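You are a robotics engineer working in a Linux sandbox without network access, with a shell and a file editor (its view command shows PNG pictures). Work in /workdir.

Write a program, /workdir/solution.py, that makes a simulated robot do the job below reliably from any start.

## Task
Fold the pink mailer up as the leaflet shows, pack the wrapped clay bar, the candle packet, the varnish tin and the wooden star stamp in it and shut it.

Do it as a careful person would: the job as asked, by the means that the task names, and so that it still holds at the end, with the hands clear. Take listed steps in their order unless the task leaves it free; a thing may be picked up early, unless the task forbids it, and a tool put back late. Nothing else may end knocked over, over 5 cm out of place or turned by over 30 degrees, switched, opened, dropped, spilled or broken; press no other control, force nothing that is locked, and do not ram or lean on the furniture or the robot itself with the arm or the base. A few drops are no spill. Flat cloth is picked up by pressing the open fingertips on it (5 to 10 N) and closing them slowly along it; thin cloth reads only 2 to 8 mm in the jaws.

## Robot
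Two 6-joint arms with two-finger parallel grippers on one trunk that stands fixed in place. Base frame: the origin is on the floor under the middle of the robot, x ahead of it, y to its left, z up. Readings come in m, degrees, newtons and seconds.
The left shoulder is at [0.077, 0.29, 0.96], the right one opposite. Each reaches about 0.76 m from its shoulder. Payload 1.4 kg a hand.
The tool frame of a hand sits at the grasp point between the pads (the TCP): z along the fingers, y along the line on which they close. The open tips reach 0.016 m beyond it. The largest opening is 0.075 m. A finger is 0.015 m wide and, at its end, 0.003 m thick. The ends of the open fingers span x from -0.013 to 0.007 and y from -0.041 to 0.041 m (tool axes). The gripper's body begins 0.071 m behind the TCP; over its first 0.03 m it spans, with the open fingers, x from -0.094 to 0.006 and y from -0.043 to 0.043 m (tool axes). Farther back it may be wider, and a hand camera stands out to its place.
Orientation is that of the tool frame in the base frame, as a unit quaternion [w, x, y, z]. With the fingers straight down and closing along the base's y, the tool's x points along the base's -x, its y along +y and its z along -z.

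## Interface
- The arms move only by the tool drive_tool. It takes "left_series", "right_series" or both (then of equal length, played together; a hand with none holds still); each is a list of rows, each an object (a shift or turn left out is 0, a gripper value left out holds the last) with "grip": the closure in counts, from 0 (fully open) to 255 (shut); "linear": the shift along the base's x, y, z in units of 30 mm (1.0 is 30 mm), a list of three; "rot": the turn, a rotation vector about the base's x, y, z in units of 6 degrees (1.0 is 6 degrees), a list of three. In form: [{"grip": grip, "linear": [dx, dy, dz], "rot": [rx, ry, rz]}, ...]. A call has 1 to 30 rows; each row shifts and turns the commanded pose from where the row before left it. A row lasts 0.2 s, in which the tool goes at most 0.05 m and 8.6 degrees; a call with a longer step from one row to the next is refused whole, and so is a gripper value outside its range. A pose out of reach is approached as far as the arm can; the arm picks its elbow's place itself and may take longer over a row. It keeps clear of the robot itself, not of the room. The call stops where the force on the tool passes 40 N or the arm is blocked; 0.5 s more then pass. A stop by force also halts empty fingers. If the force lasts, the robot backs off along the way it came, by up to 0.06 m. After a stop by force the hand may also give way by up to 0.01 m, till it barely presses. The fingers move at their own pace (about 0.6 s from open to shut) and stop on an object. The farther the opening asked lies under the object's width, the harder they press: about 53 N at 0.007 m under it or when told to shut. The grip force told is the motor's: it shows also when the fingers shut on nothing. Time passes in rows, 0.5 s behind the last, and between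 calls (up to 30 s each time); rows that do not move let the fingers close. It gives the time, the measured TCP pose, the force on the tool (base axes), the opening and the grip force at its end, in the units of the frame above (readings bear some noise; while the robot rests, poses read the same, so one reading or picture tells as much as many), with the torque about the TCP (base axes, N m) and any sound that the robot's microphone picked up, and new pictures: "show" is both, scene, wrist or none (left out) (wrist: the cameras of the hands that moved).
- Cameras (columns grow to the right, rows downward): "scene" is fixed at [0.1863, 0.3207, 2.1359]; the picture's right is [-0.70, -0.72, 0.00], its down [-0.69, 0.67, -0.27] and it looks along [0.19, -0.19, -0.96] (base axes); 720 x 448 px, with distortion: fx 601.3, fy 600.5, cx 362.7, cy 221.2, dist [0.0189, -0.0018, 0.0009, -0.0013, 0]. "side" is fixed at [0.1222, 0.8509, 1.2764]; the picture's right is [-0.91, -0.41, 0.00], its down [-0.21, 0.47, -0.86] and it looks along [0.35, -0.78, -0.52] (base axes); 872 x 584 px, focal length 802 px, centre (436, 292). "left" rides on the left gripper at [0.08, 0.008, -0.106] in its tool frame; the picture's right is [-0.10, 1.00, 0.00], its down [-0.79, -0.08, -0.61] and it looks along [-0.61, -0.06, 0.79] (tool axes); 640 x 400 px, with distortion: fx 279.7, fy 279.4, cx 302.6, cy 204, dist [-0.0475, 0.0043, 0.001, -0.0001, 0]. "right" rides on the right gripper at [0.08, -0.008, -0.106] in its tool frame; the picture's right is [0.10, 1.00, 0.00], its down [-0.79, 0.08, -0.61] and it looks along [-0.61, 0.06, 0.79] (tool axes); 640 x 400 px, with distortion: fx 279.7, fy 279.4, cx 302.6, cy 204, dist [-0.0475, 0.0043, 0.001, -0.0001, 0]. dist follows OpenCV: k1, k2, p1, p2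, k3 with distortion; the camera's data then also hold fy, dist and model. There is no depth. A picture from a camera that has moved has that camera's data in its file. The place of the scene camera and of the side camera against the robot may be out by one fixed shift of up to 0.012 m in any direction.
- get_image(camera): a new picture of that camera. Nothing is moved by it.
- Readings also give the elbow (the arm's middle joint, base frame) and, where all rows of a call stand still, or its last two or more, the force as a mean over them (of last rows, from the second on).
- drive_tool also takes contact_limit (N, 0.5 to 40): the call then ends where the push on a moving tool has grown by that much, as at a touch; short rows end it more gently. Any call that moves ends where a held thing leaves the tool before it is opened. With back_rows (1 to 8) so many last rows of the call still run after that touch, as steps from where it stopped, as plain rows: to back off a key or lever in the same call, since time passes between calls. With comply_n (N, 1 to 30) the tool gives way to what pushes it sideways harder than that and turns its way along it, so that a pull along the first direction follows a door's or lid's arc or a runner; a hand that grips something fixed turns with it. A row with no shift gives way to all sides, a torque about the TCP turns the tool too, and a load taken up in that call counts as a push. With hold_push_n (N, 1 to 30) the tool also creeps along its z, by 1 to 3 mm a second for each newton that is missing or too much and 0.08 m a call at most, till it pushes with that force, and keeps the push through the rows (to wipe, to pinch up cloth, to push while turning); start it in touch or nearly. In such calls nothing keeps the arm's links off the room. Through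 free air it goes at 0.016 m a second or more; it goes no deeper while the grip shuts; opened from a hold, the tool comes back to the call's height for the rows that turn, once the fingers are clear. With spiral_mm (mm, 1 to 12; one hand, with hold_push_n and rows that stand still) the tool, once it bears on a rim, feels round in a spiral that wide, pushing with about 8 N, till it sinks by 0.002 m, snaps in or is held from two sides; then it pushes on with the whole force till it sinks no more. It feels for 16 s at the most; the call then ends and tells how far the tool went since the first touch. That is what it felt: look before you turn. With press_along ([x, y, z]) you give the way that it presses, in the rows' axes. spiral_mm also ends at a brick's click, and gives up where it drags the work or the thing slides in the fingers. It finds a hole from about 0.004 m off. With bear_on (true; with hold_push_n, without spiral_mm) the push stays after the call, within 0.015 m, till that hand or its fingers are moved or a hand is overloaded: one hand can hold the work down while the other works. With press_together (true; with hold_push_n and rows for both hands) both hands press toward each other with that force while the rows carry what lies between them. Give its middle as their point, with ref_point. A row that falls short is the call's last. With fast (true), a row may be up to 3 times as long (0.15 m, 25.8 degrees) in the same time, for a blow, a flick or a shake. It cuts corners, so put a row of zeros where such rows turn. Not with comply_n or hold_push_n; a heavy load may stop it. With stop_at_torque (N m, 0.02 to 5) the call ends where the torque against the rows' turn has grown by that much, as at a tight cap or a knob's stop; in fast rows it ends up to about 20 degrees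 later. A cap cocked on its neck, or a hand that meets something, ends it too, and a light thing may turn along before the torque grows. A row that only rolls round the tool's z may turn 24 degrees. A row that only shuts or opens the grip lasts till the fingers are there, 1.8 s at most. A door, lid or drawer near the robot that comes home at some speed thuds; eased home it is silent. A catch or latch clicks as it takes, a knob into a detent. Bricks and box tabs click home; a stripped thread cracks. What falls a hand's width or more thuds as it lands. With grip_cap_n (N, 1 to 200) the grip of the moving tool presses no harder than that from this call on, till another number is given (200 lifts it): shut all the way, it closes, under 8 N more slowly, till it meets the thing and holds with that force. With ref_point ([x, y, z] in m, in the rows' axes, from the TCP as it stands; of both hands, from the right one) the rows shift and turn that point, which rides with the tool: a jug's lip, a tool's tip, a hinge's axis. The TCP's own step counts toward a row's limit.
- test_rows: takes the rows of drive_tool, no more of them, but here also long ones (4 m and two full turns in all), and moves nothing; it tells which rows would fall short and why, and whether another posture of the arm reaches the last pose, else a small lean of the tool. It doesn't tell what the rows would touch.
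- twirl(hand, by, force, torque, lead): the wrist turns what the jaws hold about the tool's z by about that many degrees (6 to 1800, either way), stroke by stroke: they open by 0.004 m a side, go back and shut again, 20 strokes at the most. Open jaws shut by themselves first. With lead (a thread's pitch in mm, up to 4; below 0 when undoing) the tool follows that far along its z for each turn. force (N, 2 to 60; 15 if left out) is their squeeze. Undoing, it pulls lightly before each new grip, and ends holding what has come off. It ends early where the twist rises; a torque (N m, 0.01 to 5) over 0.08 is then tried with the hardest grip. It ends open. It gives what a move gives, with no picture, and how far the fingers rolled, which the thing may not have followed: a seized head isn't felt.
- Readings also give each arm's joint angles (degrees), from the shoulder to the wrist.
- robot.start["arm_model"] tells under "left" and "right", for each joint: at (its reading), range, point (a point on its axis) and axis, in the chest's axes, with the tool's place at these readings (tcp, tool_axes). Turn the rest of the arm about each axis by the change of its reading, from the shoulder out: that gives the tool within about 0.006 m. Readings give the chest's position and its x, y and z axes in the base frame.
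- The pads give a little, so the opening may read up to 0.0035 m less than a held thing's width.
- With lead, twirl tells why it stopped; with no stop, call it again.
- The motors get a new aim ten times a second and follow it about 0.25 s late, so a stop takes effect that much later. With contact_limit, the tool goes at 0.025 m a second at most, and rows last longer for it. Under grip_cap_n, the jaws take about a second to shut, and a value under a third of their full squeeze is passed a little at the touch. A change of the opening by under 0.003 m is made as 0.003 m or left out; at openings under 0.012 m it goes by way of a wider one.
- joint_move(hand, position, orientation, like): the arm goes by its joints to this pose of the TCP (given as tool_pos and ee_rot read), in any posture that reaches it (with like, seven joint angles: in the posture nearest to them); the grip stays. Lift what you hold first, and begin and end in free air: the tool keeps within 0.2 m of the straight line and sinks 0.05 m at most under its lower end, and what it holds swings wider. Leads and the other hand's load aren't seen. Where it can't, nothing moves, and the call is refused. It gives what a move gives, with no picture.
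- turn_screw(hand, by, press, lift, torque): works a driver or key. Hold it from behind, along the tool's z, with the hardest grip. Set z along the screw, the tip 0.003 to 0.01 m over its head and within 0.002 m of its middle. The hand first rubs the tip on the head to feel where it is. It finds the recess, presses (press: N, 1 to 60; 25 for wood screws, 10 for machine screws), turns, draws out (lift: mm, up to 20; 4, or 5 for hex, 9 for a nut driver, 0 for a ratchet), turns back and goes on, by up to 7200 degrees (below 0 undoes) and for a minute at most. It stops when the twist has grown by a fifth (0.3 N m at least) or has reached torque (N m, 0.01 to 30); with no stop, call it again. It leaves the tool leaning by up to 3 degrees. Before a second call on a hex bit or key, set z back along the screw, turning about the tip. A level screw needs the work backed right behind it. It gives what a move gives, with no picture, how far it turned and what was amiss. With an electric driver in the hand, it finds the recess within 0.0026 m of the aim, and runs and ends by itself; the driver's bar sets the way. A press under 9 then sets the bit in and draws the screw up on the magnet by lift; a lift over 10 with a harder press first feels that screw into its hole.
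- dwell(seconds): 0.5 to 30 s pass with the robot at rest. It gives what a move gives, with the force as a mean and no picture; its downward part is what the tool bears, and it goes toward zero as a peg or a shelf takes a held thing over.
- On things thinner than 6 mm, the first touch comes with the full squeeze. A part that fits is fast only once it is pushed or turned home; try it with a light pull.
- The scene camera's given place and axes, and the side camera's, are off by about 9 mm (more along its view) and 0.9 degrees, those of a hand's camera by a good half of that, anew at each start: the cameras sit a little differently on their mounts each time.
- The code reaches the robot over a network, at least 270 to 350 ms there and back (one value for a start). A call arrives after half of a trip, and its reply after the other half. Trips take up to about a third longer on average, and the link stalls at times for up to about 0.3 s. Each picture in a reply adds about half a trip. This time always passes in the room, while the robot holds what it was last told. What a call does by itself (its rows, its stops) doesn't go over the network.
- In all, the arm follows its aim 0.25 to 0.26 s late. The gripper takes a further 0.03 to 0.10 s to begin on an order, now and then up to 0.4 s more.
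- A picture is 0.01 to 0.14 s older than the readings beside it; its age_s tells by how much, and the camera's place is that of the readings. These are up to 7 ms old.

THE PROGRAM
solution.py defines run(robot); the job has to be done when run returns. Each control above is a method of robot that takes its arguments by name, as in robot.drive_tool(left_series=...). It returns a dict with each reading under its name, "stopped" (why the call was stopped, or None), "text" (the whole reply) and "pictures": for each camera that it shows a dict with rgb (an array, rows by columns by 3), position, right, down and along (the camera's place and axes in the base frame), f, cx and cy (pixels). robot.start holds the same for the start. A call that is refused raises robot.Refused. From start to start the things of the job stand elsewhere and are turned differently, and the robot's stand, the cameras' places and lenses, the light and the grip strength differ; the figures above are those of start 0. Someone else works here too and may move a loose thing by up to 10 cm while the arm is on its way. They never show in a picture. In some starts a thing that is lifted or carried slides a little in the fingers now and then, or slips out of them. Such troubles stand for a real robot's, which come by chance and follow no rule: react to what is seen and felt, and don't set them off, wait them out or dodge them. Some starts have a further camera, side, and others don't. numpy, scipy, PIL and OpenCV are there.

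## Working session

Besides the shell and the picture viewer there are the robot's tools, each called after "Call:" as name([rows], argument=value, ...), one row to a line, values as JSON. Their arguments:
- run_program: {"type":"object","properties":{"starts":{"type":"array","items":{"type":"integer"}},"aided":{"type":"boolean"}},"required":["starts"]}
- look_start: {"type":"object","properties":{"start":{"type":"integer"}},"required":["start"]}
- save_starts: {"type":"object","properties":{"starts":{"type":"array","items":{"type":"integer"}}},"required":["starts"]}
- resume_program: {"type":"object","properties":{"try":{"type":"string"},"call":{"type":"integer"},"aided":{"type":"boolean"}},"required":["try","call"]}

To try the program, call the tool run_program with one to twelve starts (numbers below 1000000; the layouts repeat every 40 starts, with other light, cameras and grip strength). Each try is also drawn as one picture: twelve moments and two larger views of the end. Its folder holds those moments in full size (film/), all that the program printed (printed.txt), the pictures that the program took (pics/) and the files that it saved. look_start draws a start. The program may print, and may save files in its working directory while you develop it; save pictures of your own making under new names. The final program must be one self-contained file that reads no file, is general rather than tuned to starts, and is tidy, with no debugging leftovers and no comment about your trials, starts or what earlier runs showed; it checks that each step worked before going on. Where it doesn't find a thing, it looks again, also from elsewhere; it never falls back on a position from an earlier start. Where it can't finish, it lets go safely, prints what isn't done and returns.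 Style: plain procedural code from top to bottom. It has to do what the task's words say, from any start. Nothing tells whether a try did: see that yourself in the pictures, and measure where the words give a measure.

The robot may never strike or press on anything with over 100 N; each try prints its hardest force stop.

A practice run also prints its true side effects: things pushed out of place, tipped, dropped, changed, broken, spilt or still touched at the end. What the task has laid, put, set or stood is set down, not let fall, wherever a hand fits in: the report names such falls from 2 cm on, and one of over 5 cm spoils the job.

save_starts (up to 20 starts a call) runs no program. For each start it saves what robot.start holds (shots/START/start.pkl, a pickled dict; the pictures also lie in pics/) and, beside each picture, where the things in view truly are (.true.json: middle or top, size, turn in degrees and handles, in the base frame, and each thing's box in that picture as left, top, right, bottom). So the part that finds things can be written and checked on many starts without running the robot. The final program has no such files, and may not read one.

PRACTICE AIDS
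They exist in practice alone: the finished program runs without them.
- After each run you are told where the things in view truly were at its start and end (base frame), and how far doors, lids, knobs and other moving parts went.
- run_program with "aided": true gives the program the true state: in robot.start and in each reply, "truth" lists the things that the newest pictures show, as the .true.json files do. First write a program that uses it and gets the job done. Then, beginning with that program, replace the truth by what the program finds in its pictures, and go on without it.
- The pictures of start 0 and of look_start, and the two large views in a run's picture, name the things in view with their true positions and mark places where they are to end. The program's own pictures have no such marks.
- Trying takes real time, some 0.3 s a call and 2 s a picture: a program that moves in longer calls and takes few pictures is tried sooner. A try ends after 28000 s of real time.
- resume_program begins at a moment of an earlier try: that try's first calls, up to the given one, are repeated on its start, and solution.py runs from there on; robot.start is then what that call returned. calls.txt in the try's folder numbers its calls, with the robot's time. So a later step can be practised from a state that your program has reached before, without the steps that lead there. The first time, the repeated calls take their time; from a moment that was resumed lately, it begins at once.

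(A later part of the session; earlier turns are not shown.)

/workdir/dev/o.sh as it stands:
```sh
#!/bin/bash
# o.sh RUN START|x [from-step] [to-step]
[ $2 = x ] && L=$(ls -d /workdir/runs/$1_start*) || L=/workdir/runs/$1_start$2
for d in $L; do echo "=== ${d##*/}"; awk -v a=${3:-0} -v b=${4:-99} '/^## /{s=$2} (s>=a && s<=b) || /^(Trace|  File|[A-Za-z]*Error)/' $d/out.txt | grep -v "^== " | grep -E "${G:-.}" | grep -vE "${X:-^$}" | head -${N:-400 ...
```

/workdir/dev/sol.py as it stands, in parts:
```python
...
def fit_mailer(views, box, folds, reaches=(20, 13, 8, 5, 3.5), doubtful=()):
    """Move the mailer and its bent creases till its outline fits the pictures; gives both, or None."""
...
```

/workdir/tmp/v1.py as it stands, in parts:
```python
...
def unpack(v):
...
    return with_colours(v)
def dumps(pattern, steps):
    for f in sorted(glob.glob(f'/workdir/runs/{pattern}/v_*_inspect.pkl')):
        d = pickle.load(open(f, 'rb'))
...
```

```bash
cd /workdir && G="!|Setback|setback|##" W=220 N=30 dev/o.sh 089 74 7 9; grep -h "out of reach" runs/08[3-9]_*/out.txt | grep '!' | sed -E 's/.*drive_tool //' | sed -E 's/[0-9.]+/N/g' | sort | uniq -c; sed -n 215,307p src/c_survey.py
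```

```text
=== 089_start74
## 7 fold_ears left
## 8 fold_ears right
 ! 261 drive_tool right hand out of reach, approached as far as the arm can: row 3 (row 3: the arm would meet the other arm; short by 0.005 m and 1.0 degrees)
Setback: a move was cut short: out of reach
[262] setback |l [-137 -72 168] e[0 0 0] F[0 0 1] w74.8 |r [47 -61 25] e[0 0 0] F[0 -1 1] w2.1 | dM[-1 0 0] F=80 B=53 LFE=93 RBE=-3
## 9 lock_side left
 ! 327 drive_tool left hand out of reach, approached as far as the arm can: row 1 (row 1: the arm would meet the other arm; short by 0.016 m and 1.0 degrees)
Setback: a move was cut short: out of reach
[328] setback |l [-52 -58 26] e[0 0 0] F[-18 -17 77] w38.1 |r [89 5 5] e[0 0 0] F[0 1 -14] w2.2 | dM[0 0 0] F=88 LFE=93 LBE=84 LO=41 RFE=91 RBE=91 RO=42
 ! 334 drive_tool right hand out of reach, approached as far as the arm can: row 3 (row 3: the arm would meet the robot's body; short by 0.005 m and 0.0 degrees)
 ! 335 drive_tool right hand out of reach, approached as far as the arm can: row 1 (row 1: the arm would meet the robot's body; short by 0.015 m and 1.0 degrees)
 ! 336 drive_tool right hand out of reach, approached as far as the arm can: row 2 (row 2: the arm would meet the robot's body; short by 0.011 m and 0.0 degrees)
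Setback: the right grip does not ease
[367] setback |l [-55 -59 24] e[0 -1 -1] F[-1 -1 -8] w2.1 |r [90 16 25] e[-1 0 -1] F[0 2 -3] w2.2 | dM[2 1 0] F=88 LFE=92 LBE=83 LO=39 RFE=89 RBE=89 RO=35
 ! 403 drive_tool left hand out of reach, approached as far as the arm can: row 1 (row 1: the arm would meet the other arm; short by 0.014 m and 1.0 degrees)
Setback: a move was cut short: out of reach
[404] setback |l [-51 -56 29] e[0 0 0] F[-18 -17 76] w38.1 |r [88 4 6] e[0 0 0] F[0 2 -15] w2.2 | dM[1 0 0] F=89 LFE=92 LBE=83 LO=39 RFE=90 RBE=90 RO=35
 ! 410 drive_tool right hand out of reach, approached as far as the arm can: row 2 (row 2: the arm would meet the robot's body; short by 0.005 m and 0.0 degrees)
 ! 411 drive_tool right hand out of reach, approached as far as the arm can: row 1 (row 1: the arm would meet the robot's body; short by 0.015 m and 1.0 degrees)
 ! 412 drive_tool right hand out of reach, approached as far as the arm can: row 1 (row 1: the arm would meet the robot's body; short by 0.022 m and 1.0 degrees)
 ! 414 drive_tool right hand out of reach, approached as far as the arm can: row 1 (row 1: the arm would meet the robot's body; short by 0.04 m and 1.0 degrees)
Setback: a move was cut short: out of reach
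[415] setback |l [-471 -130 252] e[0 0 0] F[-1 0 -3] w50.1 |r [88 -11 5] e[0 0 0] F[32 420 -621] w36.0 | dM[-15 12 0] F=80 B=72 LID=-30 LFE=92 RFE=90 RBE=90 RO=31
      7 left hand out of reach, approached as far as the arm can: row N (row N: the arm would meet the other arm; short by N m and N degrees)
      5 right hand out of reach, approached as far as the arm can: row N (row N: the arm would meet the other arm; short by N m and N degrees)
     11 right hand out of reach, approached as far as the arm can: row N (row N: the arm would meet the robot's body; short by N m and N degrees)
    seen = fit_mailer([view], search_mailer(view, {}, np.array([400.0, 0.0, 0.0]), range(-180, 180, 5)), {}, (30, 20, 12, 8, 5))
    return seen and seen[0]


def find_blank():
    """A first rough idea of where the blank lies and the leaflet stands."""
    for view in chained([look("scene")], *(overviews(hand, np.array([450.0, 0.0, TABLE])) for hand in HANDS)):
        S["box"] = blank_in(view)
        if S["box"] is not None:
            return find_leaflet(view, S["box"])
    raise Setback("the mailer is not in sight")


def survey():
    """Look at the flat blank from many sides, to learn its pose and the errors of the arms and cameras."""
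    sightings, views, scenes, box = [], [], [], S["box"]
    before = blank_in(look("scene"))
    calibrate([], box)
    for hand in HANDS:
        own = []
        for stance in SURVEY:
            way = viewpoint(hand, placed(box, [0, 40, 0]), *stance)
            if way is None:
                continue
            own.append(glance(hand, way))
            known = sum(view["name"] == hand for view, _, _ in S["sightings"] + sightings)
            spread = np.array([2, 2, 2, 6, 6, 6]) if known > 1 else np.array([5, 5, 5, 20, 20, 20])
            seen = fit_camera(own[-1], box, (30, 20, 12, 6, 3, 3), spread)
            if seen is None and not known:
                guess = search_mailer(own[-1], {}, box, range(-15, 20, 5))
                seen = fit_camera(own[-1], guess, (30, 20, 12, 6, 3, 3), spread)
                box = guess if seen else box
            if seen:
                sightings.append((own[-1], seen[1], None))
                box = calibrate(sightings, box)
        pixels = find_fingertips(hand, own) if own else None
        if pixels is not None:
            S["fingertips"][hand] = (without_picture(own[0]), pixels)
        scenes.append(look("scene"))
        stand_aside(hand)
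        views += own
    sightings = [(view, met, None) for view, met, _ in sightings if np.mean(off_by(view, met, box) ** 2) < 2.5 ** 2]
    for hand in HANDS:
        insist(sum(view["name"] == hand for view, _, _ in S["sightings"] + sightings) > 3, "the " + hand + " camera does not find the blank")
    box = calibrate(sightings, box)
    scene = look("scene")
    after = blank_in(scene)
    insist(before is None or after is None or np.linalg.norm(after[:2] - before[:2]) < 4, "the blank has been moved")
    S["box"] = box
    S["sightings"] += [(without_picture(view), met, box) for view, met, _ in sightings]
    for view in views:
        view["pose"] = camera_pose(S[view["name"]], view["q"])
    if after is not None:
        scene["pose"] = (scene["pose"][0] + np.r_[box[:2] - after[:2], 0], scene["pose"][1])
    seen = fit_camera(scene, box, (20, 12, 6, 3, 3), np.array([1.0, 1.0, 1.0, 15, 15, 15]))
    insist(seen, "the scene camera does not find the blank")
    S["scene"] = seen[0]
    note('survey', sightings)
    return [dict(view, pose=S["scene"]) for view in [scene] + scenes] + views


def recognise(views, doubtful, turns):
    """The mailer's pose and folds by these pictures, the scene camera's first; or None."""
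    box, folds = search_mailer(views[0], S["folds"], S["box"], turns), S["folds"]
    if disagreement(views, S["box"], folds) < disagreement(views, box, folds) + 1000:
        box = S["box"]
    for _ in range(2 if "back" in doubtful else 1):
        box = (fit_mailer(views, box, folds, (20, 12), doubtful) or [box])[0]
        folds = try_creases(views, box, folds, doubtful)
    return fit_mailer(views, box, folds, doubtful=doubtful)


def inspect(hand, *doubtful, stances=OVERVIEWS):
    """Find the mailer's pose anew with a free hand's camera and the scene camera, and the angles of the doubtful creases."""
    turns = range(-30, 35, 5)
    for view in overviews(hand, placed(S["box"], [0, 30, 40]), stances):
        views = [look("scene"), view]
        seen = recognise(views, doubtful, turns)
        seen = note('inspect', views, doubtful, seen)
        if seen:
            S["box"] = seen[0]
            S["folds"].update({name: seen[1][name] for name in doubtful})
            return views
        turns = range(-180, 180, 6)
    raise Setback("the mailer is not as it was left")


def check_unmoved():
    views, folds = [look("scene")], S["folds"]
    best = search_mailer(views[0], folds, S["box"], range(-30, 35, 10))
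    note('unmoved', disagreement(views, S["box"], folds) - disagreement(views, best, folds), best)
    insist(np.linalg.norm(best[:2] - S["box"][:2]) < 25 and abs(wrap(best[2] - S["box"][2])) < 15
           or disagreement(views, S["box"], folds) < disagreement(views, best, folds) + 3000, "the mailer has been moved")
```

```bash
cd /workdir && G="firm|\] shut|slide|click|inspect.*B=" W=260 dev/o.sh 089 x 9 9 | sed -E 's/ (L[FB]E|R[FB]E|[LR]O|[LR]I|LID)=[-0-9]+//g; s/dM\[[^]]*\]//; s/inspect v[0-9]+ err\[[^]]*\]/insp/; s/\|\| \[[^]]*\]//; s/drive_tool heard://' | awk '/===/{print; n=0; next} {if (n<9) print; n++}' | cut -c1-110 | grep -v "^=== 089_start7[24]"
```

```text
=== 089_start42
[325] insp RBE+9  F=87 B=69
[337] firm 16 g58.8 |l [-92 6 7] e[-1 -1 3] F[0 1 -17] w2.3 |  F=88
[345] insp  F=88 B=85
[358] shut |r [88 3 22] e[-2 3 4] F[0 1 -6] w8.6 |  RT=70
[361] slide g10.0 |r [90 3 21] e[-1 3 6] F[-1 1 -14] w9.2 |  RT=74
 ! 362  click, click
[363] slide g10.8 |r [90 3 19] e[0 3 6] F[-1 2 -18] w9.2 |  RT=80
[379] insp  F=88 B=87 RT=88
=== 089_start43
[311] insp  F=88 B=68
[320] firm 5 g53.3 |r [92 5 6] e[1 -2 2] F[0 2 -15] w2.2 |  F=88
[327] insp  F=88 B=86
[340] shut |l [-88 3 26] e[3 3 8] F[0 1 -6] w8.6 |  LT=70
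[343] slide g11.9 |l [-88 2 23] e[3 2 8] F[1 3 -15] w9.3 |  LT=75
 ! 344  click, click
[345] slide g10.4 |l [-87 1 16] e[3 2 3] F[1 2 -17] w9.6 |  LT=80
[360] insp  F=88 B=87 LT=89
=== 089_start49
[351] insp  F=88 B=68
[361] firm 8 g58.8 |l [-90 7 6] e[1 0 2] F[0 2 -17] w2.1 |  F=88
[369] insp  F=88 B=84
[382] shut |r [89 4 22] e[-1 4 4] F[0 0 -4] w8.5 |  RT=77
[385] slide g10.1 |r [89 3 22] e[-1 3 7] F[0 1 -13] w9.2 |  RT=77
 ! 386  click, click
[387] slide g10.4 |r [89 3 21] e[-1 3 8] F[0 1 -18] w9.4 |  RT=80
[402] insp  F=88 B=87 RT=87
=== 089_start52
[333] insp LBE+13  F=87 B=67
[342] firm 5 g53.1 |r [91 5 4] e[1 -1 0] F[0 1 -14] w2.3 |  F=88
[349] insp RBE-7  F=88 B=86
[376] insp LT+12 LI-11  F=87 B=83 LT=78
 ! 379  click, click
=== 089_start57
[334] insp RBE+9  F=88 B=68
[343] firm 5 g53.9 |l [-87 5 3] e[3 -2 -1] F[-1 0 -13] w2.2 |  F=89
[350] insp F-6  F=89 B=86
[363] shut |r [89 2 22] e[-1 3 4] F[0 0 -3] w8.7 |  RT=76
[366] slide g8.9 |r [89 1 20] e[-2 1 5] F[0 2 -12] w9.2 |  RT=79
 ! 367  click, click
[368] slide g10.5 |r [89 1 18] e[-2 1 5] F[0 1 -15] w9.5 |  RT=80
[383] insp  F=89 B=87 RT=90
=== 089_start58
[311] insp LBE+6  F=88 B=68
[320] firm 5 g60.5 |r [91 5 4] e[1 -1 0] F[0 0 -13] w2.2 |  F=88
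[327] insp  F=88 B=87
[340] shut |l [-88 1 22] e[2 1 4] F[0 1 -4] w8.6 |  LT=70
[358] insp LT+21 LI-19 LFE+6 LBE-7  F=88 B=82 LT=70
=== 089_start64
[307] insp RBE+7  F=88 B=70
[316] firm 5 g54.7 |l [-90 7 6] e[0 0 2] F[0 1 -15] w2.3 |  F=88
[323] insp  F=89 B=88
[336] shut |r [88 3 23] e[-2 3 5] F[-1 1 -5] w8.5 |  RT=73
[339] slide g9.2 |r [88 2 21] e[-2 2 6] F[-1 2 -14] w9.2 |  RT=79
 ! 340  click, click
[341] slide g11.0 |r [88 2 18] e[-2 2 5] F[-1 2 -17] w9.7 |  RT=80
[356] insp RO+6  F=88 B=88 RT=89
=== 089_start67
[301] insp RBE+9  F=87 B=68
[323] insp LBE+11  F=78 B=68
[333] insp RBE+9  F=89 B=66
[355] insp LBE+11  F=78 B=66
[365] insp RBE+9  F=89 B=65
[389] insp LBE+22  F=78 B=62
[402] insp RBE+10  F=88 B=62
=== 089_start69
[332] insp  F=88 B=67
[343] firm 12 g50.3 |r [93 5 4] e[3 -2 0] F[0 1 -15] w2.2 |  F=89
[350] insp  F=89 B=87
[365] shut |l [-88 2 16] e[2 2 -2] F[0 0 -2] w8.4 |  LT=71
[368] slide g10.2 |l [-89 1 14] e[2 1 -1] F[0 1 -11] w9.2 |  LT=71
[370] slide g11.4 |l [-88 1 13] e[2 1 0] F[0 1 -15] w9.2 |  LT=75
 ! 371  click, click
[372] slide g12.5 |l [-88 0 10] e[2 0 -1] F[0 1 -19] w9.5 |  LT=80
[387] insp  F=89 B=88 LT=89
[315] insp  F=88 B=70
[324] firm 5 g55.5 |r [89 4 5] e[-1 -2 1] F[0 2 -15] w2.2 |  F=88
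[346] insp  F=77 B=65
[359] insp  F=88 B=65
[381] insp  F=77 B=65
[391] insp  F=89 B=64
[400] firm 5 g54.6 |r [89 4 6] e[-2 -3 2] F[0 2 -15] w2.2 |  F=89
=== 089_start78
[325] insp LBE+9  F=88 B=66
[335] firm 8 g58.0 |r [90 6 5] e[0 -1 2] F[0 1 -16] w2.3 |  F=88
[342] insp  F=89 B=82
[355] shut |l [-88 4 18] e[2 4 0] F[0 0 -4] w8.4 |  LT=68
[358] slide g9.7 |l [-89 4 18] e[1 4 3] F[0 1 -13] w9.1 |  LT=69
[360] slide g11.0 |l [-89 4 17] e[1 4 4] F[0 1 -17] w9.1 |  LT=70
[362] slide g11.5 |l [-89 4 11] e[1 4 0] F[0 0 -20] w9.1 |  LT=72
[364] slide g9.6 |l [-90 4 5] e[1 4 -4] F[0 0 -22] w9.1 |  LT=73
[371] insp  F=89 B=83 LT=42
```

```bash
cd /workdir && cat tmp/v1.py tmp/ck.py; sed -n 140,260p src/b_see.py
```

```text
import sys, os; sys.path.insert(0,'/workdir/tmp')
from ck import *
import time
AB={'front':'F','back':'B','lid':'LID','tuck':'TK'}
for s_ in HANDS: AB.update({f'{s_} front ear':s_[0].upper()+'FE',f'{s_} back ear':s_[0].upper()+'BE',f'{s_} wall':s_[0].upper()+'O',f'{s_} top':s_[0].upper()+'T',f'{s_} inner':s_[0].upper()+'I',f'{s_} wing':s_[0].upper()+'W'})
def unpack(v):
    v = dict(v, rgb=cv2.imdecode(v['png'], 1)[:, :, ::-1].copy(), hidden=cv2.imdecode(v['hid'], 0))
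    return with_colours(v)
def dumps(pattern, steps):
    for f in sorted(glob.glob(f'/workdir/runs/{pattern}/v_*_inspect.pkl')):
        d = pickle.load(open(f, 'rb'))
        if d['step'] in steps: d['run'] = f.split('/')[-2]; d['name'] = f.split('/')[-2][4:] + ' ' + f.split('_')[-2]; yield d
def show(d, seen, names=None):
    if not seen: print(d['name'], d['step'], 'NONE'); return
    e = change_to(seen[0], d['truth'][0]); e[:2] = e[:2] @ about_z(seen[0][2])[:2, :2]
    print(d['name'], d['step'], e, ' '.join(f"{AB[n]}={seen[1][n]:.0f}/{d['truth'][1].get(n, np.nan):.0f}" for n in names or d['doubtful'] if n in seen[1]))
if __name__ == '__main__':
    for d in dumps('083_*', [6]):
        if set(d['doubtful']) != {'back', 'lid', 'front'}: continue
        S.update(box=d['box'], folds=dict(front=78.0, back=70.0, lid=-26.0, tuck=0.0))
        show(d, recognise([unpack(v) for v in d['views']], d['doubtful'], range(-30, 35, 5)))
    for d in dumps('083_*', [16, 17]):
        f = dict(d['folds']); f.update({n: 90.0 for n in f if n not in ('lid', 'tuck', 'left wing', 'right wing')})
        S.update(box=d['box'], folds=f)
        show(d, recognise([unpack(v) for v in d['views']], d['doubtful'], range(-30, 35, 5)), ['lid', 'tuck', 'left wing', 'right wing'])
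import sys, pickle, glob
sys.path.insert(0, '/workdir/dev')
from sol import *
import sol
np.set_printoptions(precision=1, suppress=True, linewidth=200)
def load(run, start, step):
    f = glob.glob(f'/workdir/runs/{run}_start{start}/ck_{step:02d}_*.pkl')[0]
    keep, d = pickle.load(open(f, 'rb')); S.clear(); S.update(keep); return d
def gap(hand, way, names=None):
    q, room = joints_for(S[hand], way['tip'], way['axes'])
    b = balls(S[hand], q, way['width'] if way['width'] is not None else 0)
    poses = panel_poses(S['box'], S['folds'])
    out = {}
    for n in names or PANELS:
        pts = SPECKLES[n] @ poses[n][0].T + poses[n][1]
        d = cdist(b[:, :3], pts).min(1) - b[:, 3]
        out[n] = (round(d.min()), int(d.argmin()))
    return round(room), out
    pixels, across = pixels[index], (across * (cover[0] - cover[1])[:, None])[index]
    offsets = np.arange(-reach - 4, reach + 4.01, 0.5)
    line = pixels[:, None] + offsets[None, :, None] * across[:, None]
    pink, grey = sample(view["pink"], line), sample(view["grey"], line)
    drop = pink[:, 6:-10] - pink[:, 10:-6]
    clean = (pink[:, 2:-14] > 18) & (pink[:, 14:-2] < 0.45 * pink[:, 2:-14]) & (grey[:, 16:] > 0.42 * grey[:, :-16])
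    offsets = offsets[8:-8]
    score = np.where(clean, drop, 0) * (1 - 0.3 * np.abs(offsets) / reach)
    best, rows = np.clip(score.argmax(1), 1, len(offsets) - 2), np.arange(len(index))
    a, b, c = drop[rows, best - 1], drop[rows, best], drop[rows, best + 1]
    found = pixels + (offsets[best] + 0.5 * np.clip(0.5 * (a - c) / np.minimum(a - 2 * b + c, -1e-3), -1, 1))[:, None] * across
    good = (score[rows, best] > 7) & ((found > 4) & (found < np.array(view["pink"].shape[::-1]) - 5)).all(1)
    good &= sample(view["hidden"], found[None])[0] == 0
    return index[good], found[good], across[good]


def misses(view, points, met, pose=None):
    index, found, across = met
    return ((project(view, points[index], pose) - found) * across).sum(1)


def fit_camera(view, box, reaches, spread):
    """Turn and shift a camera till the flat blank fits its picture; gives the pose and the edges met, or None."""
    poses, (place, axes), x = panel_poses(box, {}), view["pose"], np.zeros(6)
    points = rims(poses, place)[0]
    for reach in reaches:
        met = meet_edges(view, poses, (place + x[3:], turn(x[:3]) @ axes), reach)
        if len(met[0]) < 30:
            return None

        def errors(x):
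            return np.r_[misses(view, points, met, (place + x[3:], turn(x[:3]) @ axes)), x / spread * reach / 2]
        x = fit(errors, x, 1, max(0.4, reach / 6), 6)[0]
    close = np.abs(errors(x)[:-6]) < 1
    if close.sum() < max(60, 0.7 * len(close)):
        return None
    return (place + x[3:], turn(x[:3]) @ axes), tuple(part[close] for part in met)


SLACK = {"lid": 4.0, "tuck": 5.0, "left wall": 4.0, "right wall": 4.0}      # how far a crease may be from where it is thought to be


def pixel_size(view, box):
    return np.linalg.norm(placed(box, [0, 0, 30]) - view["pose"][0]) / view["focus"][0]


def fit_mailer(views, box, folds, reaches=(20, 13, 8, 5, 3.5), doubtful=()):
    """Move the mailer and its bent creases till its outline fits the pictures; gives both, or None."""
    guess = np.r_[box, list(folds.values())]
    x, spread = guess, np.r_[40, 40, 20, [SLACK.get(name, 3.0) * (2 if name in doubtful else 1) for name in folds]]
    sizes = [pixel_size(view, box) for view in views]
    for reach in reaches:
        poses = panel_poses(x[:3], dict(zip(folds, x[3:])))
        met = [meet_edges(view, poses, view["pose"], max(2, round(reach / size))) for view, size in zip(views, sizes)]
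        if sum(len(edges[0]) for edges in met) < 40:
            return None

        def errors(x):
            poses = panel_poses(x[:3], dict(zip(folds, x[3:])))
            return np.concatenate([misses(view, rims(poses, view["pose"][0])[0], edges) * size / (0.8 + 0.25 * size)
                                   for view, edges, size in zip(views, met, sizes)] + [4 * (x - guess) / spread])
        x = fit(errors, x, 1, max(0.8, reach / 6), len(x))[0]
    return (x[:3], dict(zip(folds, x[3:]))) if (np.abs(errors(x)[:-len(x)]) < 2).mean() > 0.6 else None


def from_above(view, image, gap, height, outside=0.0):
    """The table as a map: rows run along x and columns along y."""
    xs, ys = np.arange(-50, 1000, gap), np.arange(-800, 800, gap)
    grid = np.stack(np.meshgrid(xs, ys, [TABLE + height], indexing="ij"), -1)[:, :, 0]
    return sample(image.astype(np.float32), project(view, grid), outside), xs, ys


def is_pink(view):
    red, blue = np.moveaxis(view["tint"], 2, 0)
    return (red > 0.17) & (blue > -0.15 - 0.1 * red) & (blue < 0.75 * red) & (view["grey"] > 35)


def is_table(view):
    return (np.abs(view["tint"]).max(2) < 0.085) & (view["grey"] > 70) & (view["grey"] < 175)


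def search_mailer(view, folds, near, turns, gap=6.0):
    """The pose in which the mailer best covers what is pink, among those turned so far from a given one."""
    chart, xs, ys = from_above(view, view["pinkness"], gap, 0)
    half, eye, best = int(330 / gap), view["pose"][0], (-np.inf, None)
    chart = cv2.copyMakeBorder(chart, half, half, half, half, cv2.BORDER_CONSTANT)

    def shadow(points):
        cast = eye + (points - eye) * (eye[2] - TABLE) / np.maximum(eye[2] - points[:, 2:], 20)
        return (cast[:, :2] - near[:2])[:, ::-1] / gap + half
    for angle in near[2] + np.array(turns):
        shape = draw(panel_poses([*near[:2], angle], folds), (2 * half + 1,) * 2, shadow).astype(np.float32)
        match = cv2.matchTemplate(chart, shape - 0.3 * cv2.dilate(shape, np.ones((7, 7))), cv2.TM_CCORR)
        i, j = np.unravel_index(match.argmax(), match.shape)
        best = max(best, (match[i, j], (xs[i], ys[j], wrap(angle))))
    return np.array(best[1], float)


def disagreement(views, box, folds):
    """The area of table that the mailer would cover in this state, less the pink that it would."""
    poses = panel_poses(box, folds)
    return -np.mean([view["pinkness"][silhouette(view, poses) > 0].sum() * pixel_size(view, box) ** 2 for view in views])


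def side_parts(side):
    return [side + " wall", side + " top", side + " inner"]


ROLLED = [(90, 90, 90), (50, 45, 65), (48, 40, 20), (44, 0, 0)]       # a side wall that is locked, or has sprung back


def try_creases(views, box, folds, names):
    """Try these creases at all their angles, and keep what fits clearly better than what is expected."""
    sides = [side for side in HANDS if side + " inner" in names]
    trials = [[{name: angle} for angle in range(-66 if name == "lid" else -6, 130, 6)] for name in names if name.split()[0] not in sides]
    folds = {**dict.fromkeys(names, 0.0), **folds}
    for states in trials + [[dict(zip(side_parts(side), angles)) for angles in ROLLED] for side in sides]:
        best = min([{}, *states], key=lambda state: disagreement(views, box, {**folds, **state})
                   + 3 * max([abs(angle - folds[name]) for name, angle in state.items()], default=0))
        folds = {**folds, **best}
    return folds
```

```bash
cd /workdir && export OMP_NUM_THREADS=1 OPENBLAS_NUM_THREADS=1 && cat > tmp/v4.py <<'EOF'
from v1 import *
for d in dumps('08[389]_*', [9]):
    t = d['truth'][1]
    if 'back' not in t or d['folds'].get('left inner',0) > 50 or d['folds'].get('right inner',0) > 50 or d['doubtful']: continue
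    views = [unpack(v) for v in d['views']]
    out = []
    for vs, dbt in ((views, ('back','lid')), (views, ()), (views[:1], ('back','lid')), (views[1:], ('back','lid'))):
        s = fit_mailer(vs, d['box'], d['folds'], doubtful=dbt)
        out.append('None' if not s else f"{s[1]['back']-t['back']:+.1f}/{s[1]['lid']:.0f}")
    print(d['name'], f"prior {d['folds']['back']:.0f} true {t['back']:.1f} lid {t.get('lid', np.nan):.0f}", out)
EOF
cd tmp && time python3 v4.py
```

```text
start10 015 prior 67 true 67.4 lid nan ['-2.6/-25', '-2.2/-26', '-1.8/-27', '-2.3/-25']
start10 016 prior 80 true 83.9 lid nan ['-1.4/-28', '-2.3/-26', '-2.0/-27', '-1.9/-27']
start11 018 prior 68 true 67.8 lid nan ['-2.6/-26', '-2.1/-27', '-0.5/-28', '-2.5/-26']
start11 019 prior 80 true 84.4 lid nan ['-2.6/-26', '-3.1/-25', '-2.0/-25', '-2.3/-26']
start14 017 prior 69 true 68.9 lid nan ['-2.3/-24', '-2.2/-24', '-2.2/-26', '-1.8/-25']
start14 018 prior 80 true 82.3 lid nan ['-2.1/-26', '-2.5/-25', '-2.4/-26', '-1.1/-24']
start15 013 prior 66 true 66.1 lid nan ['-3.1/-23', '-2.8/-24', '-0.7/-27', '+2.6/-17']
start15 014 prior 80 true 77.4 lid nan ['-2.2/-26', '-1.7/-26', '-0.1/-27', '-2.0/-26']
start15 016 prior 67 true 66.4 lid nan ['-2.8/-24', '-2.1/-25', '-1.0/-27', '-3.7/-22']
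start15 017 prior 80 true 78.3 lid nan ['-1.0/-28', '-1.4/-27', '-0.9/-27', '+3.4/-22']
start15 019 prior 67 true 66.9 lid nan ['-3.0/-24', '-2.5/-25', '-0.9/-27', '-3.8/-22']
start15 020 prior 80 true 80.6 lid nan ['-1.9/-27', '-2.0/-26', '-1.5/-26', '-1.8/-27']
start15 022 prior 64 true 66.2 lid nan ['-2.8/-24', '-3.2/-23', '-1.9/-26', '-4.1/-21']
start15 023 prior 80 true 77.3 lid nan ['-1.9/-26', '-1.9/-26', '-1.5/-27', '-2.0/-27']
start2 015 prior 67 true 67.4 lid nan ['-2.0/-27', '-1.2/-29', '+0.0/-30', '-1.7/-25']
start2 016 prior 80 true 76.3 lid nan ['-1.7/-27', '-0.9/-28', '-0.5/-28', '-0.4/-27']
start2 018 prior 69 true 67.2 lid nan ['-1.2/-29', '-1.1/-28', '-0.1/-29', '-1.3/-27']
start2 019 prior 80 true 79.2 lid nan ['-1.0/-27', '-0.9/-27', '-1.2/-27', '-0.4/-26']
start2 021 prior 69 true 67.6 lid nan ['-0.3/-30', '-0.3/-29', '+0.2/-29', '-0.8/-28']
start2 022 prior 80 true 83.8 lid nan ['-1.9/-26', '-2.1/-26', '-2.0/-26', '-0.9/-26']
start2 024 prior 70 true 67.5 lid nan ['+0.1/-29', '-0.1/-28', '+0.0/-28', '-1.2/-27']
start2 025 prior 80 true 82.6 lid nan ['-2.0/-25', '-1.9/-25', '-1.9/-25', '-2.3/-26']
start4 015 prior 68 true 68.4 lid nan ['-2.2/-27', '-1.8/-28', '-0.3/-29', '-2.3/-25']
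start4 016 prior 80 true 85.6 lid nan ['-2.8/-26', '-3.1/-25', '-1.3/-27', '-2.6/-26']
start6 017 prior 68 true 68.0 lid nan ['-2.2/-26', '-2.0/-26', '-2.1/-27', '-2.3/-26']
start6 018 prior 80 true 82.2 lid nan ['-1.7/-27', '-1.8/-27', '-1.3/-28', '-2.3/-27']
start7 019 prior 68 true 67.7 lid nan ['-2.4/-27', '-2.0/-27', '-2.4/-28', '+0.1/-26']
start7 020 prior 80 true 79.3 lid -30 ['-1.6/-28', '-1.5/-28', '-1.6/-28', '-1.5/-28']
start8 014 prior 68 true 68.0 lid nan ['-2.1/-26', '-1.7/-27', '-2.4/-28', 'None']
start8 015 prior 80 true 83.3 lid nan ['-2.3/-26', '-2.4/-26', '-2.2/-26', '-1.4/-25']
start8 017 prior 87 true 88.3 lid nan ['-0.3/-25', '-0.2/-25', '-0.8/-26', '-2.0/-23']
start8 018 prior 80 true 91.4 lid -28 ['-2.5/-24', '-4.0/-22', '-4.5/-23', '-3.5/-24']
start8 020 prior 88 true 91.0 lid nan ['-2.6/-24', '-2.9/-24', '-2.6/-25', '-1.9/-22']
start8 021 prior 80 true 91.3 lid -28 ['-3.1/-23', '-5.1/-20', '-5.0/-21', '-4.0/-22']
start8 023 prior 88 true 90.8 lid nan ['-2.2/-24', '-2.5/-24', '-2.0/-26', '-3.0/-23']
start8 024 prior 80 true 91.4 lid nan ['-3.4/-22', '-5.3/-20', '-4.9/-21', '-0.8/-18']
start1 023 prior 67 true 69.7 lid nan ['-2.6/-25', '-3.1/-24', '-2.9/-24', '-3.4/-24']
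start1 024 prior 86 true 84.4 lid nan ['-2.6/-26', '-2.3/-26', '-1.9/-26', '-1.8/-28']
start10 014 prior 67 true 70.7 lid nan ['-2.0/-25', '-2.0/-26', '-1.4/-27', '-2.5/-25']
start10 015 prior 86 true 87.1 lid nan ['-1.5/-27', '-1.4/-27', '-0.9/-28', '-1.6/-28']
start16 016 prior 67 true 71.2 lid nan ['-2.8/-27', '-3.2/-27', '-2.7/-27', '-2.0/-26']
start16 017 prior 86 true 85.8 lid nan ['-0.8/-29', '-1.0/-29', '-1.6/-28', '-1.4/-29']
start16 019 prior 84 true 87.7 lid nan ['-0.5/-26', '-0.9/-25', '-0.5/-25', '-1.5/-25']
start16 020 prior 86 true 91.3 lid -30 ['-1.1/-29', '-2.0/-27', '-2.1/-27', '-1.3/-28']
start18 014 prior 67 true 68.8 lid nan ['-2.6/-26', '-2.3/-26', '-2.1/-27', '-2.6/-26']
start18 016 prior 53 true 57.2 lid nan ['-2.7/-24', '-3.0/-24', '-3.1/-25', '-3.4/-25']
start18 018 prior 54 true 58.4 lid nan ['-2.6/-23', '-2.7/-23', '-3.0/-25', '-3.9/-23']
start18 020 prior 55 true 59.1 lid nan ['-2.7/-23', '-2.7/-24', '-2.9/-25', '-3.6/-25']
start2 015 prior 67 true 69.3 lid nan ['-2.0/-27', '-2.0/-27', '-1.5/-27', '-1.5/-26']
start2 017 prior 48 true 57.8 lid nan ['-4.0/-26', '-6.0/-25', '-3.8/-24', '-6.1/-24']
start2 019 prior 60 true 60.1 lid nan ['-0.9/-29', '-0.4/-30', '-1.3/-29', '-0.3/-28']
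start2 021 prior 60 true 60.4 lid nan ['-1.0/-28', '-0.9/-28', '-1.0/-28', '-0.1/-28']
start21 018 prior 67 true 70.6 lid nan ['-2.1/-27', '-2.3/-27', '-1.2/-28', '-1.5/-27']
start21 019 prior 86 true 87.6 lid nan ['-1.5/-27', '-1.5/-27', '-1.0/-28', '+1.8/-24']
start3 015 prior 67 true 71.7 lid nan ['-2.9/-27', '-4.1/-25', '-3.8/-26', '-2.2/-25']
start3 016 prior 86 true 80.7 lid nan ['-2.2/-28', '-1.2/-29', '-0.7/-30', '-1.8/-27']
start8 015 prior 67 true 70.2 lid nan ['-2.5/-26', '-2.5/-26', '-2.3/-26', '-1.6/-25']
start8 016 prior 86 true 87.0 lid nan ['-2.2/-25', '-1.5/-26', '-1.8/-27', '-1.5/-27']
start8 018 prior 72 true 70.6 lid nan ['-1.4/-28', '-0.9/-29', '-1.8/-28', '-0.2/-30']
start8 019 prior 86 true 86.2 lid nan ['-1.3/-27', '-0.8/-28', '-1.9/-27', '+0.4/-27']
start42 015 prior 67 true 68.6 lid nan ['-2.3/-27', '-2.1/-27', '-1.6/-29', '-1.5/-26']
start42 016 prior 86 true 85.3 lid nan ['-1.6/-27', '-1.2/-28', '-1.1/-28', '-1.5/-28']
start43 014 prior 67 true 67.5 lid nan ['-1.5/-27', '-1.4/-27', '-1.5/-28', '-1.1/-27']
start43 015 prior 86 true 85.8 lid nan ['-1.1/-29', '-1.1/-28', '-0.9/-28', '-1.2/-29']
start49 018 prior 67 true 67.7 lid nan ['-1.4/-25', '-0.9/-26', '-1.6/-27', '-0.5/-25']
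start49 019 prior 86 true 83.9 lid nan ['-1.1/-25', '+0.1/-27', '-0.4/-28', '-2.0/-26']
start52 016 prior 67 true 66.9 lid nan ['-1.8/-25', '-1.0/-26', '-1.6/-28', '-1.8/-25']
start52 017 prior 86 true 85.5 lid nan ['-0.8/-27', '-0.5/-27', '-0.2/-28', '-1.0/-28']
start57 016 prior 67 true 67.9 lid nan ['-2.2/-27', '-1.9/-27', '-1.8/-27', '-1.4/-25']
start57 017 prior 86 true 86.3 lid nan ['-2.0/-26', '-1.3/-27', '-1.6/-27', '-1.7/-28']
start58 015 prior 67 true 67.9 lid nan ['-1.3/-28', '-1.4/-28', '-0.7/-28', '-1.7/-26']
start58 016 prior 86 true 86.9 lid nan ['-1.5/-28', '-1.5/-28', '-0.5/-28', '-1.7/-27']
start64 014 prior 67 true 69.9 lid nan ['-2.2/-25', '-2.1/-26', '-2.0/-26', '-1.4/-24']
start64 015 prior 86 true 88.0 lid nan ['-2.5/-25', '-2.1/-26', '-2.1/-26', '-2.1/-27']
start67 013 prior 67 true 67.9 lid nan ['-2.0/-27', '-1.8/-27', '-0.9/-28', '-1.9/-26']
start67 015 prior 65 true 66.3 lid nan ['-2.7/-26', '-2.4/-27', '-0.6/-29', '-3.0/-25']
start67 017 prior 64 true 65.2 lid nan ['-2.8/-26', '-2.4/-26', '-0.8/-29', '-2.7/-25']
start67 019 prior 59 true 62.1 lid nan ['-2.7/-27', '-2.7/-27', '-1.2/-29', '-2.5/-26']
start69 017 prior 67 true 67.3 lid nan ['-1.6/-27', '-1.4/-27', '-0.5/-28', '-0.8/-27']
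start69 018 prior 86 true 87.3 lid nan ['-1.9/-27', '-1.7/-27', '-0.9/-27', '-2.2/-25']
start74 015 prior 67 true 70.0 lid nan ['-1.4/-27', '-1.7/-26', '-1.8/-27', '-1.3/-26']
start74 017 prior 60 true 64.6 lid nan ['-0.9/-26', '-1.7/-25', '-2.8/-27', '-1.6/-24']
start74 019 prior 61 true 64.5 lid nan ['-1.2/-27', '-1.7/-26', '-1.9/-27', '-0.9/-25']
start78 017 prior 67 true 65.8 lid nan ['-0.7/-25', '-0.2/-26', '+0.0/-26', '-1.2/-25']
start78 018 prior 86 true 82.0 lid nan ['-1.3/-24', '+0.7/-28', '-0.2/-26', '-1.8/-25']
start78 021 prior 63 true 63.5 lid nan ['-0.0/-27', '-0.0/-27', '+1.0/-27', '-1.4/-25']
start78 023 prior 60 true 63.2 lid nan ['-1.0/-26', '-1.2/-26', '+0.6/-26', '-2.7/-24']
start78 025 prior 57 true 60.9 lid nan ['-0.9/-27', '-1.4/-26', '-0.4/-27', '-2.3/-25']
real	0m47.268s
user	0m46.262s
sys	0m0.434s
```

```bash
cd /workdir && for d in runs/08[389]_*; do echo -n "${d##*/} "; awk '/^## /{s=$2} (s==9||s==10) && /click/{n=gsub(/click/,"click"); printf "s%s:%d(%s) ", s, n, $3} (s==9||s==10)&&/^Setback/{printf "X "} /^## 11/{printf "| reached pack"} END{print ""}' $d/out.txt; done; sed -n 1,60p src/a_shape.py | grep -n "ear\|PANELS" 
```

```text
083_start10 s9:2(drive_tool) s10:2(drive_tool) | reached pack
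083_start11 s9:2(drive_tool) s10:2(drive_tool) | reached pack
083_start14 s9:2(drive_tool) s10:2(drive_tool) X s10:1(right) X s10:1(right) X s10:1(right) X 
083_start15 s9:1(right) X s9:1(right) X s9:1(right) X s9:1(right) X 
083_start2 s9:1(right) X s9:1(right) X s9:1(right) X s9:1(right) X 
083_start24 
083_start3 
083_start32 
083_start4 s9:2(drive_tool) s10:1(left) X s10:1(left) X s10:1(left) X s10:1(left) X 
083_start6 s9:2(drive_tool) s10:2(drive_tool) | reached pack
083_start7 s9:2(drive_tool) s10:1(left) X s10:2(drive_tool) | reached pack
083_start8 s9:1(right) X s9:1(right) X s9:1(right) X s9:1(right) X 
088_start1 s9:2(drive_tool) s10:2(drive_tool) | reached pack
088_start10 s9:2(drive_tool) s10:2(drive_tool) | reached pack
088_start12 
088_start16 X s9:2(drive_tool) | reached pack
088_start18 X X X X 
088_start2 X X X X 
088_start21 s9:2(drive_tool) s10:2(drive_tool) | reached pack
088_start24 
088_start3 X X X X 
088_start34 
088_start8 X s9:2(drive_tool) s10:2(drive_tool) | reached pack
088_start9 
089_start42 s9:2(drive_tool) s10:2(drive_tool) | reached pack
089_start43 s9:2(drive_tool) s10:2(drive_tool) | reached pack
089_start49 s9:2(drive_tool) s10:2(drive_tool) | reached pack
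089_start52 X s9:2(drive_tool) s10:2(drive_tool) | reached pack
089_start57 s9:2(drive_tool) X | reached pack
089_start58 X s10:2(drive_tool) | reached pack
089_start64 s9:2(drive_tool) s10:2(drive_tool) | reached pack
089_start67 X X X X 
089_start69 s9:2(drive_tool) s10:2(drive_tool) | reached pack
089_start72 
089_start74 X X X X 
089_start78 X X X X 
10:PANELS = {
17:SIDE_PANELS = {
18:    "front ear": ("front", 90.0, (EAR * [1, -1])[::-1]),
19:    "back ear": ("back", 90.0, EAR),
26:PANELS.update({f"{side} {name}": (parent.format(side), crease, (-SIDE[side], 0),
28:               for side in HANDS for name, (parent, crease, outline) in SIDE_PANELS.items()})
39:    for name, (parent, crease, outward, _) in PANELS.items():
59:SPECKLES = {name: speckle(panel[3]) for name, panel in PANELS.items()}
```

```bash
cd /workdir && W=200 N=26 dev/o.sh 088 16 10 10 | sed -E 's/ (L[FB]E|R[FB]E|[LR]O|LID)=[-0-9]+//g'; G="seat|inspect" W=200 dev/o.sh 089 57 10 12 | sed -E 's/ (L[FB]E|R[FB]E|LID)=[-0-9]+//g'; G="seat" W=200 dev/o.sh 089 x 9 10 | sed -E 's/ (L[FB]E|R[FB]E|LID|.O|.I)=[-0-9]+//g' | grep -v ===
```

```text
=== 088_start16
## 10 lock_side left
[456] unmoved -1737 [-3.6 -1.4 0 ]
[464] inspect v23 err[4.9 -1.9 2.3] RW+8 || [427.2 14.4 -85.6] F=89 B=91 RT=89 RI=91
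[472] over |l [-71 0 36] e[1 0 -2] F[0 -1 -1] w46.7 | dM[0 4 2] LT=99 LI=26 RT=89 RI=91
[474] roll |l [-83 2 26] e[0 3 5] F[1 1 -5] w23.2 | dM[0 4 2] LT=98 LI=60 RT=89 RI=91
[476] shut |l [-89 3 27] e[1 3 6] F[1 1 -4] w8.4 | dM[-1 4 2] LT=69 LI=111 RT=90 RI=91
[477] slack 0.0 8 g10.3 |l [-89 3 27] e[1 3 6] F[1 1 -4] w9.1 | 
[479] slide |l [-89 2 25] e[1 2 8] F[1 2 -16] w9.1 | dM[-1 4 2] LT=80 LI=100 RT=90 RI=91
[481] slide |l [-90 2 8] e[1 2 -5] F[0 0 -14] w9.5 | dM[-1 4 2] LT=83 LI=97 RT=90 RI=91
[483] slide |l [-90 1 4] e[1 1 -5] F[0 0 -18] w9.5 | dM[-1 4 2] LT=83 LI=97 RT=90 RI=91
[485] slide |l [-90 0 4] e[1 0 -4] F[0 1 -23] w9.5 | dM[-1 4 2] LT=83 LI=97 RT=90 RI=91
[492] inspect v24 err[-1 0.4 0.6] LT+7 RW+6 || [428.1 11.4 -85.6] F=89 B=91 LT=83 RT=90 RI=90
[495] seat |l [-91 -3 59] e[-2 -3 -2] F[0 0 -19] w0.0 | dM[0 -1 1] LT=90 LI=90 RT=90 RI=90
[506] inspect v25 err[0.2 -3.5 0.7] LO-6 LI+11 || [428.1 11.4 -85.6] F=89 B=90 LT=89 LI=90
=== 089_start57
[394] inspect v19 err[-0.5 2.5 0.2] || [422.6 1.7 -90.5] F=89 B=87 RO=90 RT=90 RI=90
[425] inspect v20 err[-0.1 1.8 0.2] LT+20 LI-19 || [422.6 1.7 -90.5] F=89 B=87 LO=90 LT=70 LI=109
[429] seat |l [-87 -4 56] e[2 -3 -4] F[0 0 -19] w0.0 | dM[-2 -1 0] F=89 B=87 LO=90 LT=70 LI=108 RT=89
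[437] inspect v21 err[-1.5 1.3 0.3] LT+20 LI-18 || [423.6 1.7 -90.5] F=89 B=87 LO=90 LT=70 LI=108
[460] inspect v23 err[-0.5 1.7 0.8] LT+20 LI-18 || [422.6 3.7 -91.5] F=89 B=87 LO=90 LT=70 LI=108
[368] seat |r [92 -3 56] e[3 -3 -5] F[0 -1 -18] w0.0 | dM[1 -3 -1] RT=90
[411] seat |l [-94 -5 58] e[-5 -5 -3] F[0 0 -19] w0.0 | dM[-3 -2 1] LT=90 RT=89
[350] seat |l [-88 -6 54] e[2 -6 -7] F[-1 0 -18] w0.0 | dM[-3 -1 0] LT=90
[393] seat |r [91 -5 58] e[2 -4 -3] F[0 0 -19] w0.0 | dM[3 1 0] LT=89 RT=90
[392] seat |r [91 -1 61] e[2 -1 0] F[0 0 -20] w0.0 | dM[2 1 0] RT=88
[439] seat |l [-90 -3 58] e[-1 -3 -3] F[0 0 -20] w0.0 | dM[-1 1 0] LT=91 RT=88
[380] seat |l [-88 -6 55] e[1 -6 -6] F[0 1 -19] w0.0 | dM[-3 -1 0] F=88 B=84 LT=87
[414] seat |r [92 -3 56] e[3 -3 -5] F[0 0 -18] w0.0 | dM[2 0 0] LT=89 RT=91
[373] seat |r [91 -5 58] e[2 -5 -3] F[0 0 -18] w0.0 | dM[1 -1 0] RT=90
[429] seat |l [-87 -4 56] e[2 -3 -4] F[0 0 -19] w0.0 | dM[-2 -1 0] F=89 B=87 LT=70 RT=89
[362] seat |l [-88 -8 56] e[1 -8 -5] F[-1 2 -21] w0.0 | dM[-2 0 0] F=88 B=83 LT=70
[395] seat |r [90 -5 56] e[1 -5 -5] F[0 0 -19] w0.0 | dM[2 -1 -1] LT=69 RT=90
[346] seat |r [90 -3 58] e[1 -3 -3] F[0 0 -18] w0.0 | dM[1 -1 1] RT=90
[387] seat |l [-90 -2 58] e[-1 -2 -3] F[0 1 -20] w0.0 | dM[-2 3 2] LT=91 RT=90
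[377] seat |l [-91 -5 55] e[-2 -5 -6] F[0 0 -19] w0.0 | dM[-2 -1 0] LT=90
[424] seat |r [89 -5 56] e[0 -5 -4] F[0 0 -19] w0.0 | dM[1 -1 -1] LT=90 RT=90
```

```bash
cd /workdir && grep -h "^   ! " runs/089_*/out.txt | grep -v click | sed -E 's/^ *! [0-9]+ //' | sed -E 's/[0-9]+(\.[0-9]+)?/N/g' | sort | uniq -c | sort -rn | cut -c1-330; sed -n 1,94p src/a_shape.py | sed -n 1,34p
```

```text
      7 drive_tool right hand out of reach, approached as far as the arm can: row N (row N: the arm would meet the robot's body; short by N m and N degrees)
      4 drive_tool left hand out of reach, approached as far as the arm can: row N (row N: the arm would meet the other arm; short by N m and N degrees)
      3 drive_tool the left forearm leant on something, up to N N
      3 drive_tool stopped in row N (right hand): the held thing left the tool; the commanded pose is now the measured one
      3 drive_tool stopped in row N (right hand): the force on the tool passed its limit at N N (the readings are from after the stop); the commanded pose is now the measured one
      2 drive_tool the right forearm leant on something, up to N N
      2 drive_tool stopped in row N (right hand): the arm was blocked; the commanded pose is now the measured one
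      2 drive_tool stopped in row N (left hand): the held thing left the tool; the commanded pose is now the measured one
      1 drive_tool stopped in row N (right hand): the arm was blocked (hand on something outside); the commanded pose is now the measured one
      1 drive_tool stopped in row N (left hand): the force on the tool passed its limit at N N (the readings are from after the stop); the commanded pose is now the measured one
      1 drive_tool right hand out of reach, approached as far as the arm can: row N (row N: the arm would meet the other arm; short by N m and N degrees)
      1 drive_tool heard: thud


# ---------------------------------------------------------------- the mailer's shape

def both_halves(half):
    return np.vstack([half, np.array(half)[::-1] * [-1, 1]])


# Each panel as it lies flat: the panel that it hangs on, how far out their crease is and which way, its outline.
PANELS = {
    "floor": (None, 0.0, (0, 0), both_halves([(93.3, -56.5), (93.3, 56.5)])),
    "front": ("floor", 56.5, (0, -1), both_halves([(7, -107.5), (10.5, -115.2), (91, -115.2), (91, -56.5)])),
    "back": ("floor", 56.5, (0, 1), both_halves([(91, 56.5), (91, 115.5)])),
    "lid": ("back", 115.5, (0, 1), both_halves([(82, 115.5), (82, 225)])),
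    "tuck": ("lid", 225.0, (0, 1), both_halves([(78.5, 225), (78.5, 254), (76.5, 262.5), (72, 269.8), (65, 275.2), (56, 277.4)]))}
EAR = np.array([(90, 58.7), (139.5, 58.7), (143.3, 63), (143.3, 97.5), (117.8, 111.4), (90, 113.3)])
SIDE_PANELS = {
    "front ear": ("front", 90.0, (EAR * [1, -1])[::-1]),
    "back ear": ("back", 90.0, EAR),
    "wall": ("floor", 93.3, [(93.3, -57.9), (152.3, -57.9), (152.3, 57.9), (93.3, 57.9)]),
    "top": ("{} wall", 152.3, [(152.3, -54.3), (159.1, -54.3), (159.1, 54.3), (152.3, 54.3)]),
    "inner": ("{} top", 159.1, [(159.1, -54), (217, -50.8), (217, -41), (219.7, -38.5), (219.7, -20.5), (217, -18),
                                (217, 18), (219.7, 20.5), (219.7, 38.5), (217, 41), (217, 50.8), (159.1, 54)]),
    "wing": ("lid", 82.0, [(82, 117), (86, 117), (98.7, 122.6), (109.5, 131.2), (117.5, 140.2), (124.3, 149.3),
                           (133, 164), (133, 200.7), (82, 218)])}
PANELS.update({f"{side} {name}": (parent.format(side), crease, (-SIDE[side], 0),
                                  (np.array(outline) * [-SIDE[side], 1])[::-SIDE[side]])
               for side in HANDS for name, (parent, crease, outline) in SIDE_PANELS.items()})


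def placed(box, points):
    """From the mailer's frame to the robot's; box is its x, y and turn."""
    return np.asarray(points, float) @ about_z(box[2]).T + [box[0], box[1], TABLE]
```

```bash
cd /workdir && grep -B2 -A1 "leant" runs/089_*/out.txt | sed -E 's#runs/089_start##; s#/out.txt##; s/ +/ /g' | cut -c1-170; grep -i -A6 "side effect" runs/089_start43/printed.txt | head -20
```

```text
64-[195] tilt |l [ 43 200 58] e[ 1 0 -2] F[1 0 3] w2.3 | dM[0 0 2] t25 B=44
64-[197] pinch front wall |r [ 44 -60 54] e[3 0 0] F[2 3 0] w2.1 | 
64: ! 199 drive_tool the right forearm leant on something, up to 4 N
64-[200] front |l [ 39 193 66] e[-2 0 -4] F[-1 -1 3] w2.3 |r [ 42 -53 8] e[ 0 -8 -2] F[-2 2 -3] w2.1 | dM[2 6 1] t1 F=143 B=28 LID=-7 RFE=-17
64: ! 201 drive_tool the right forearm leant on something, up to 5 N
64-[203] back |l [ 36 17 133] e[-6 -4 3] F[ 2 0 -21] w2.3 |r [ 40 -71 12] e[ -1 -12 -3] F[-2 1 -4] w2.1 | dM[ 1 13 3] t0 F=82 B=142 LID=-62 RFE=-4 RBE=-9
--
64-[312] light g12.1 |l [-90 16 26] e[ 0 0 -1] F[0 0 0] w2.5 | 
64-[316] firm 5 g54.7 |l [-90 7 6] e[0 0 2] F[ 0 1 -15] w2.3 | dM[ 0 -1 0] t0 F=88 LFE=91 LBE=91 LO=43 RFE=92 RBE=83 RO=41
64: ! 319 drive_tool the left forearm leant on something, up to 5 N
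64-[323] inspect v15 err[-1.2 -1.9 0.9] || [406.6 2.8 -90.4] F=89 B=88 LFE=91 LBE=91 LO=43
--
69-[219] tilt |r [-26 200 58] e[ 0 0 -1] F[0 0 2] w2.4 | dM[-3 2 -2] t24 B=44
69-[221] pinch front wall |l [-28 -60 52] e[-3 0 -1] F[-2 3 -1] w2.2 | 
69: ! 223 drive_tool the left forearm leant on something, up to 5 N
69-[224] front |r [-23 193 67] e[ 2 0 -2] F[ 0 -1 4] w2.4 |l [-25 -53 6] e[ 1 -8 -4] F[ 2 2 -3] w2.2 | dM[-4 7 -1] t0 F=144 B=28 LID=-6 TK=-3 LFE=-19 RFE=-19
69: ! 225 drive_tool the left forearm leant on something, up to 5 N
69-[227] back |r [-17 15 133] e[ 9 -6 4] F[ -3 0 -23] w2.4 |l [-22 -75 9] e[ 4 -16 -6] F[ 1 2 -5] w2.2 | dM[-6 19 -2] t0 F=84 B=140 LID=-61 LFE=-6 LBE=-6 RFE=-6
```

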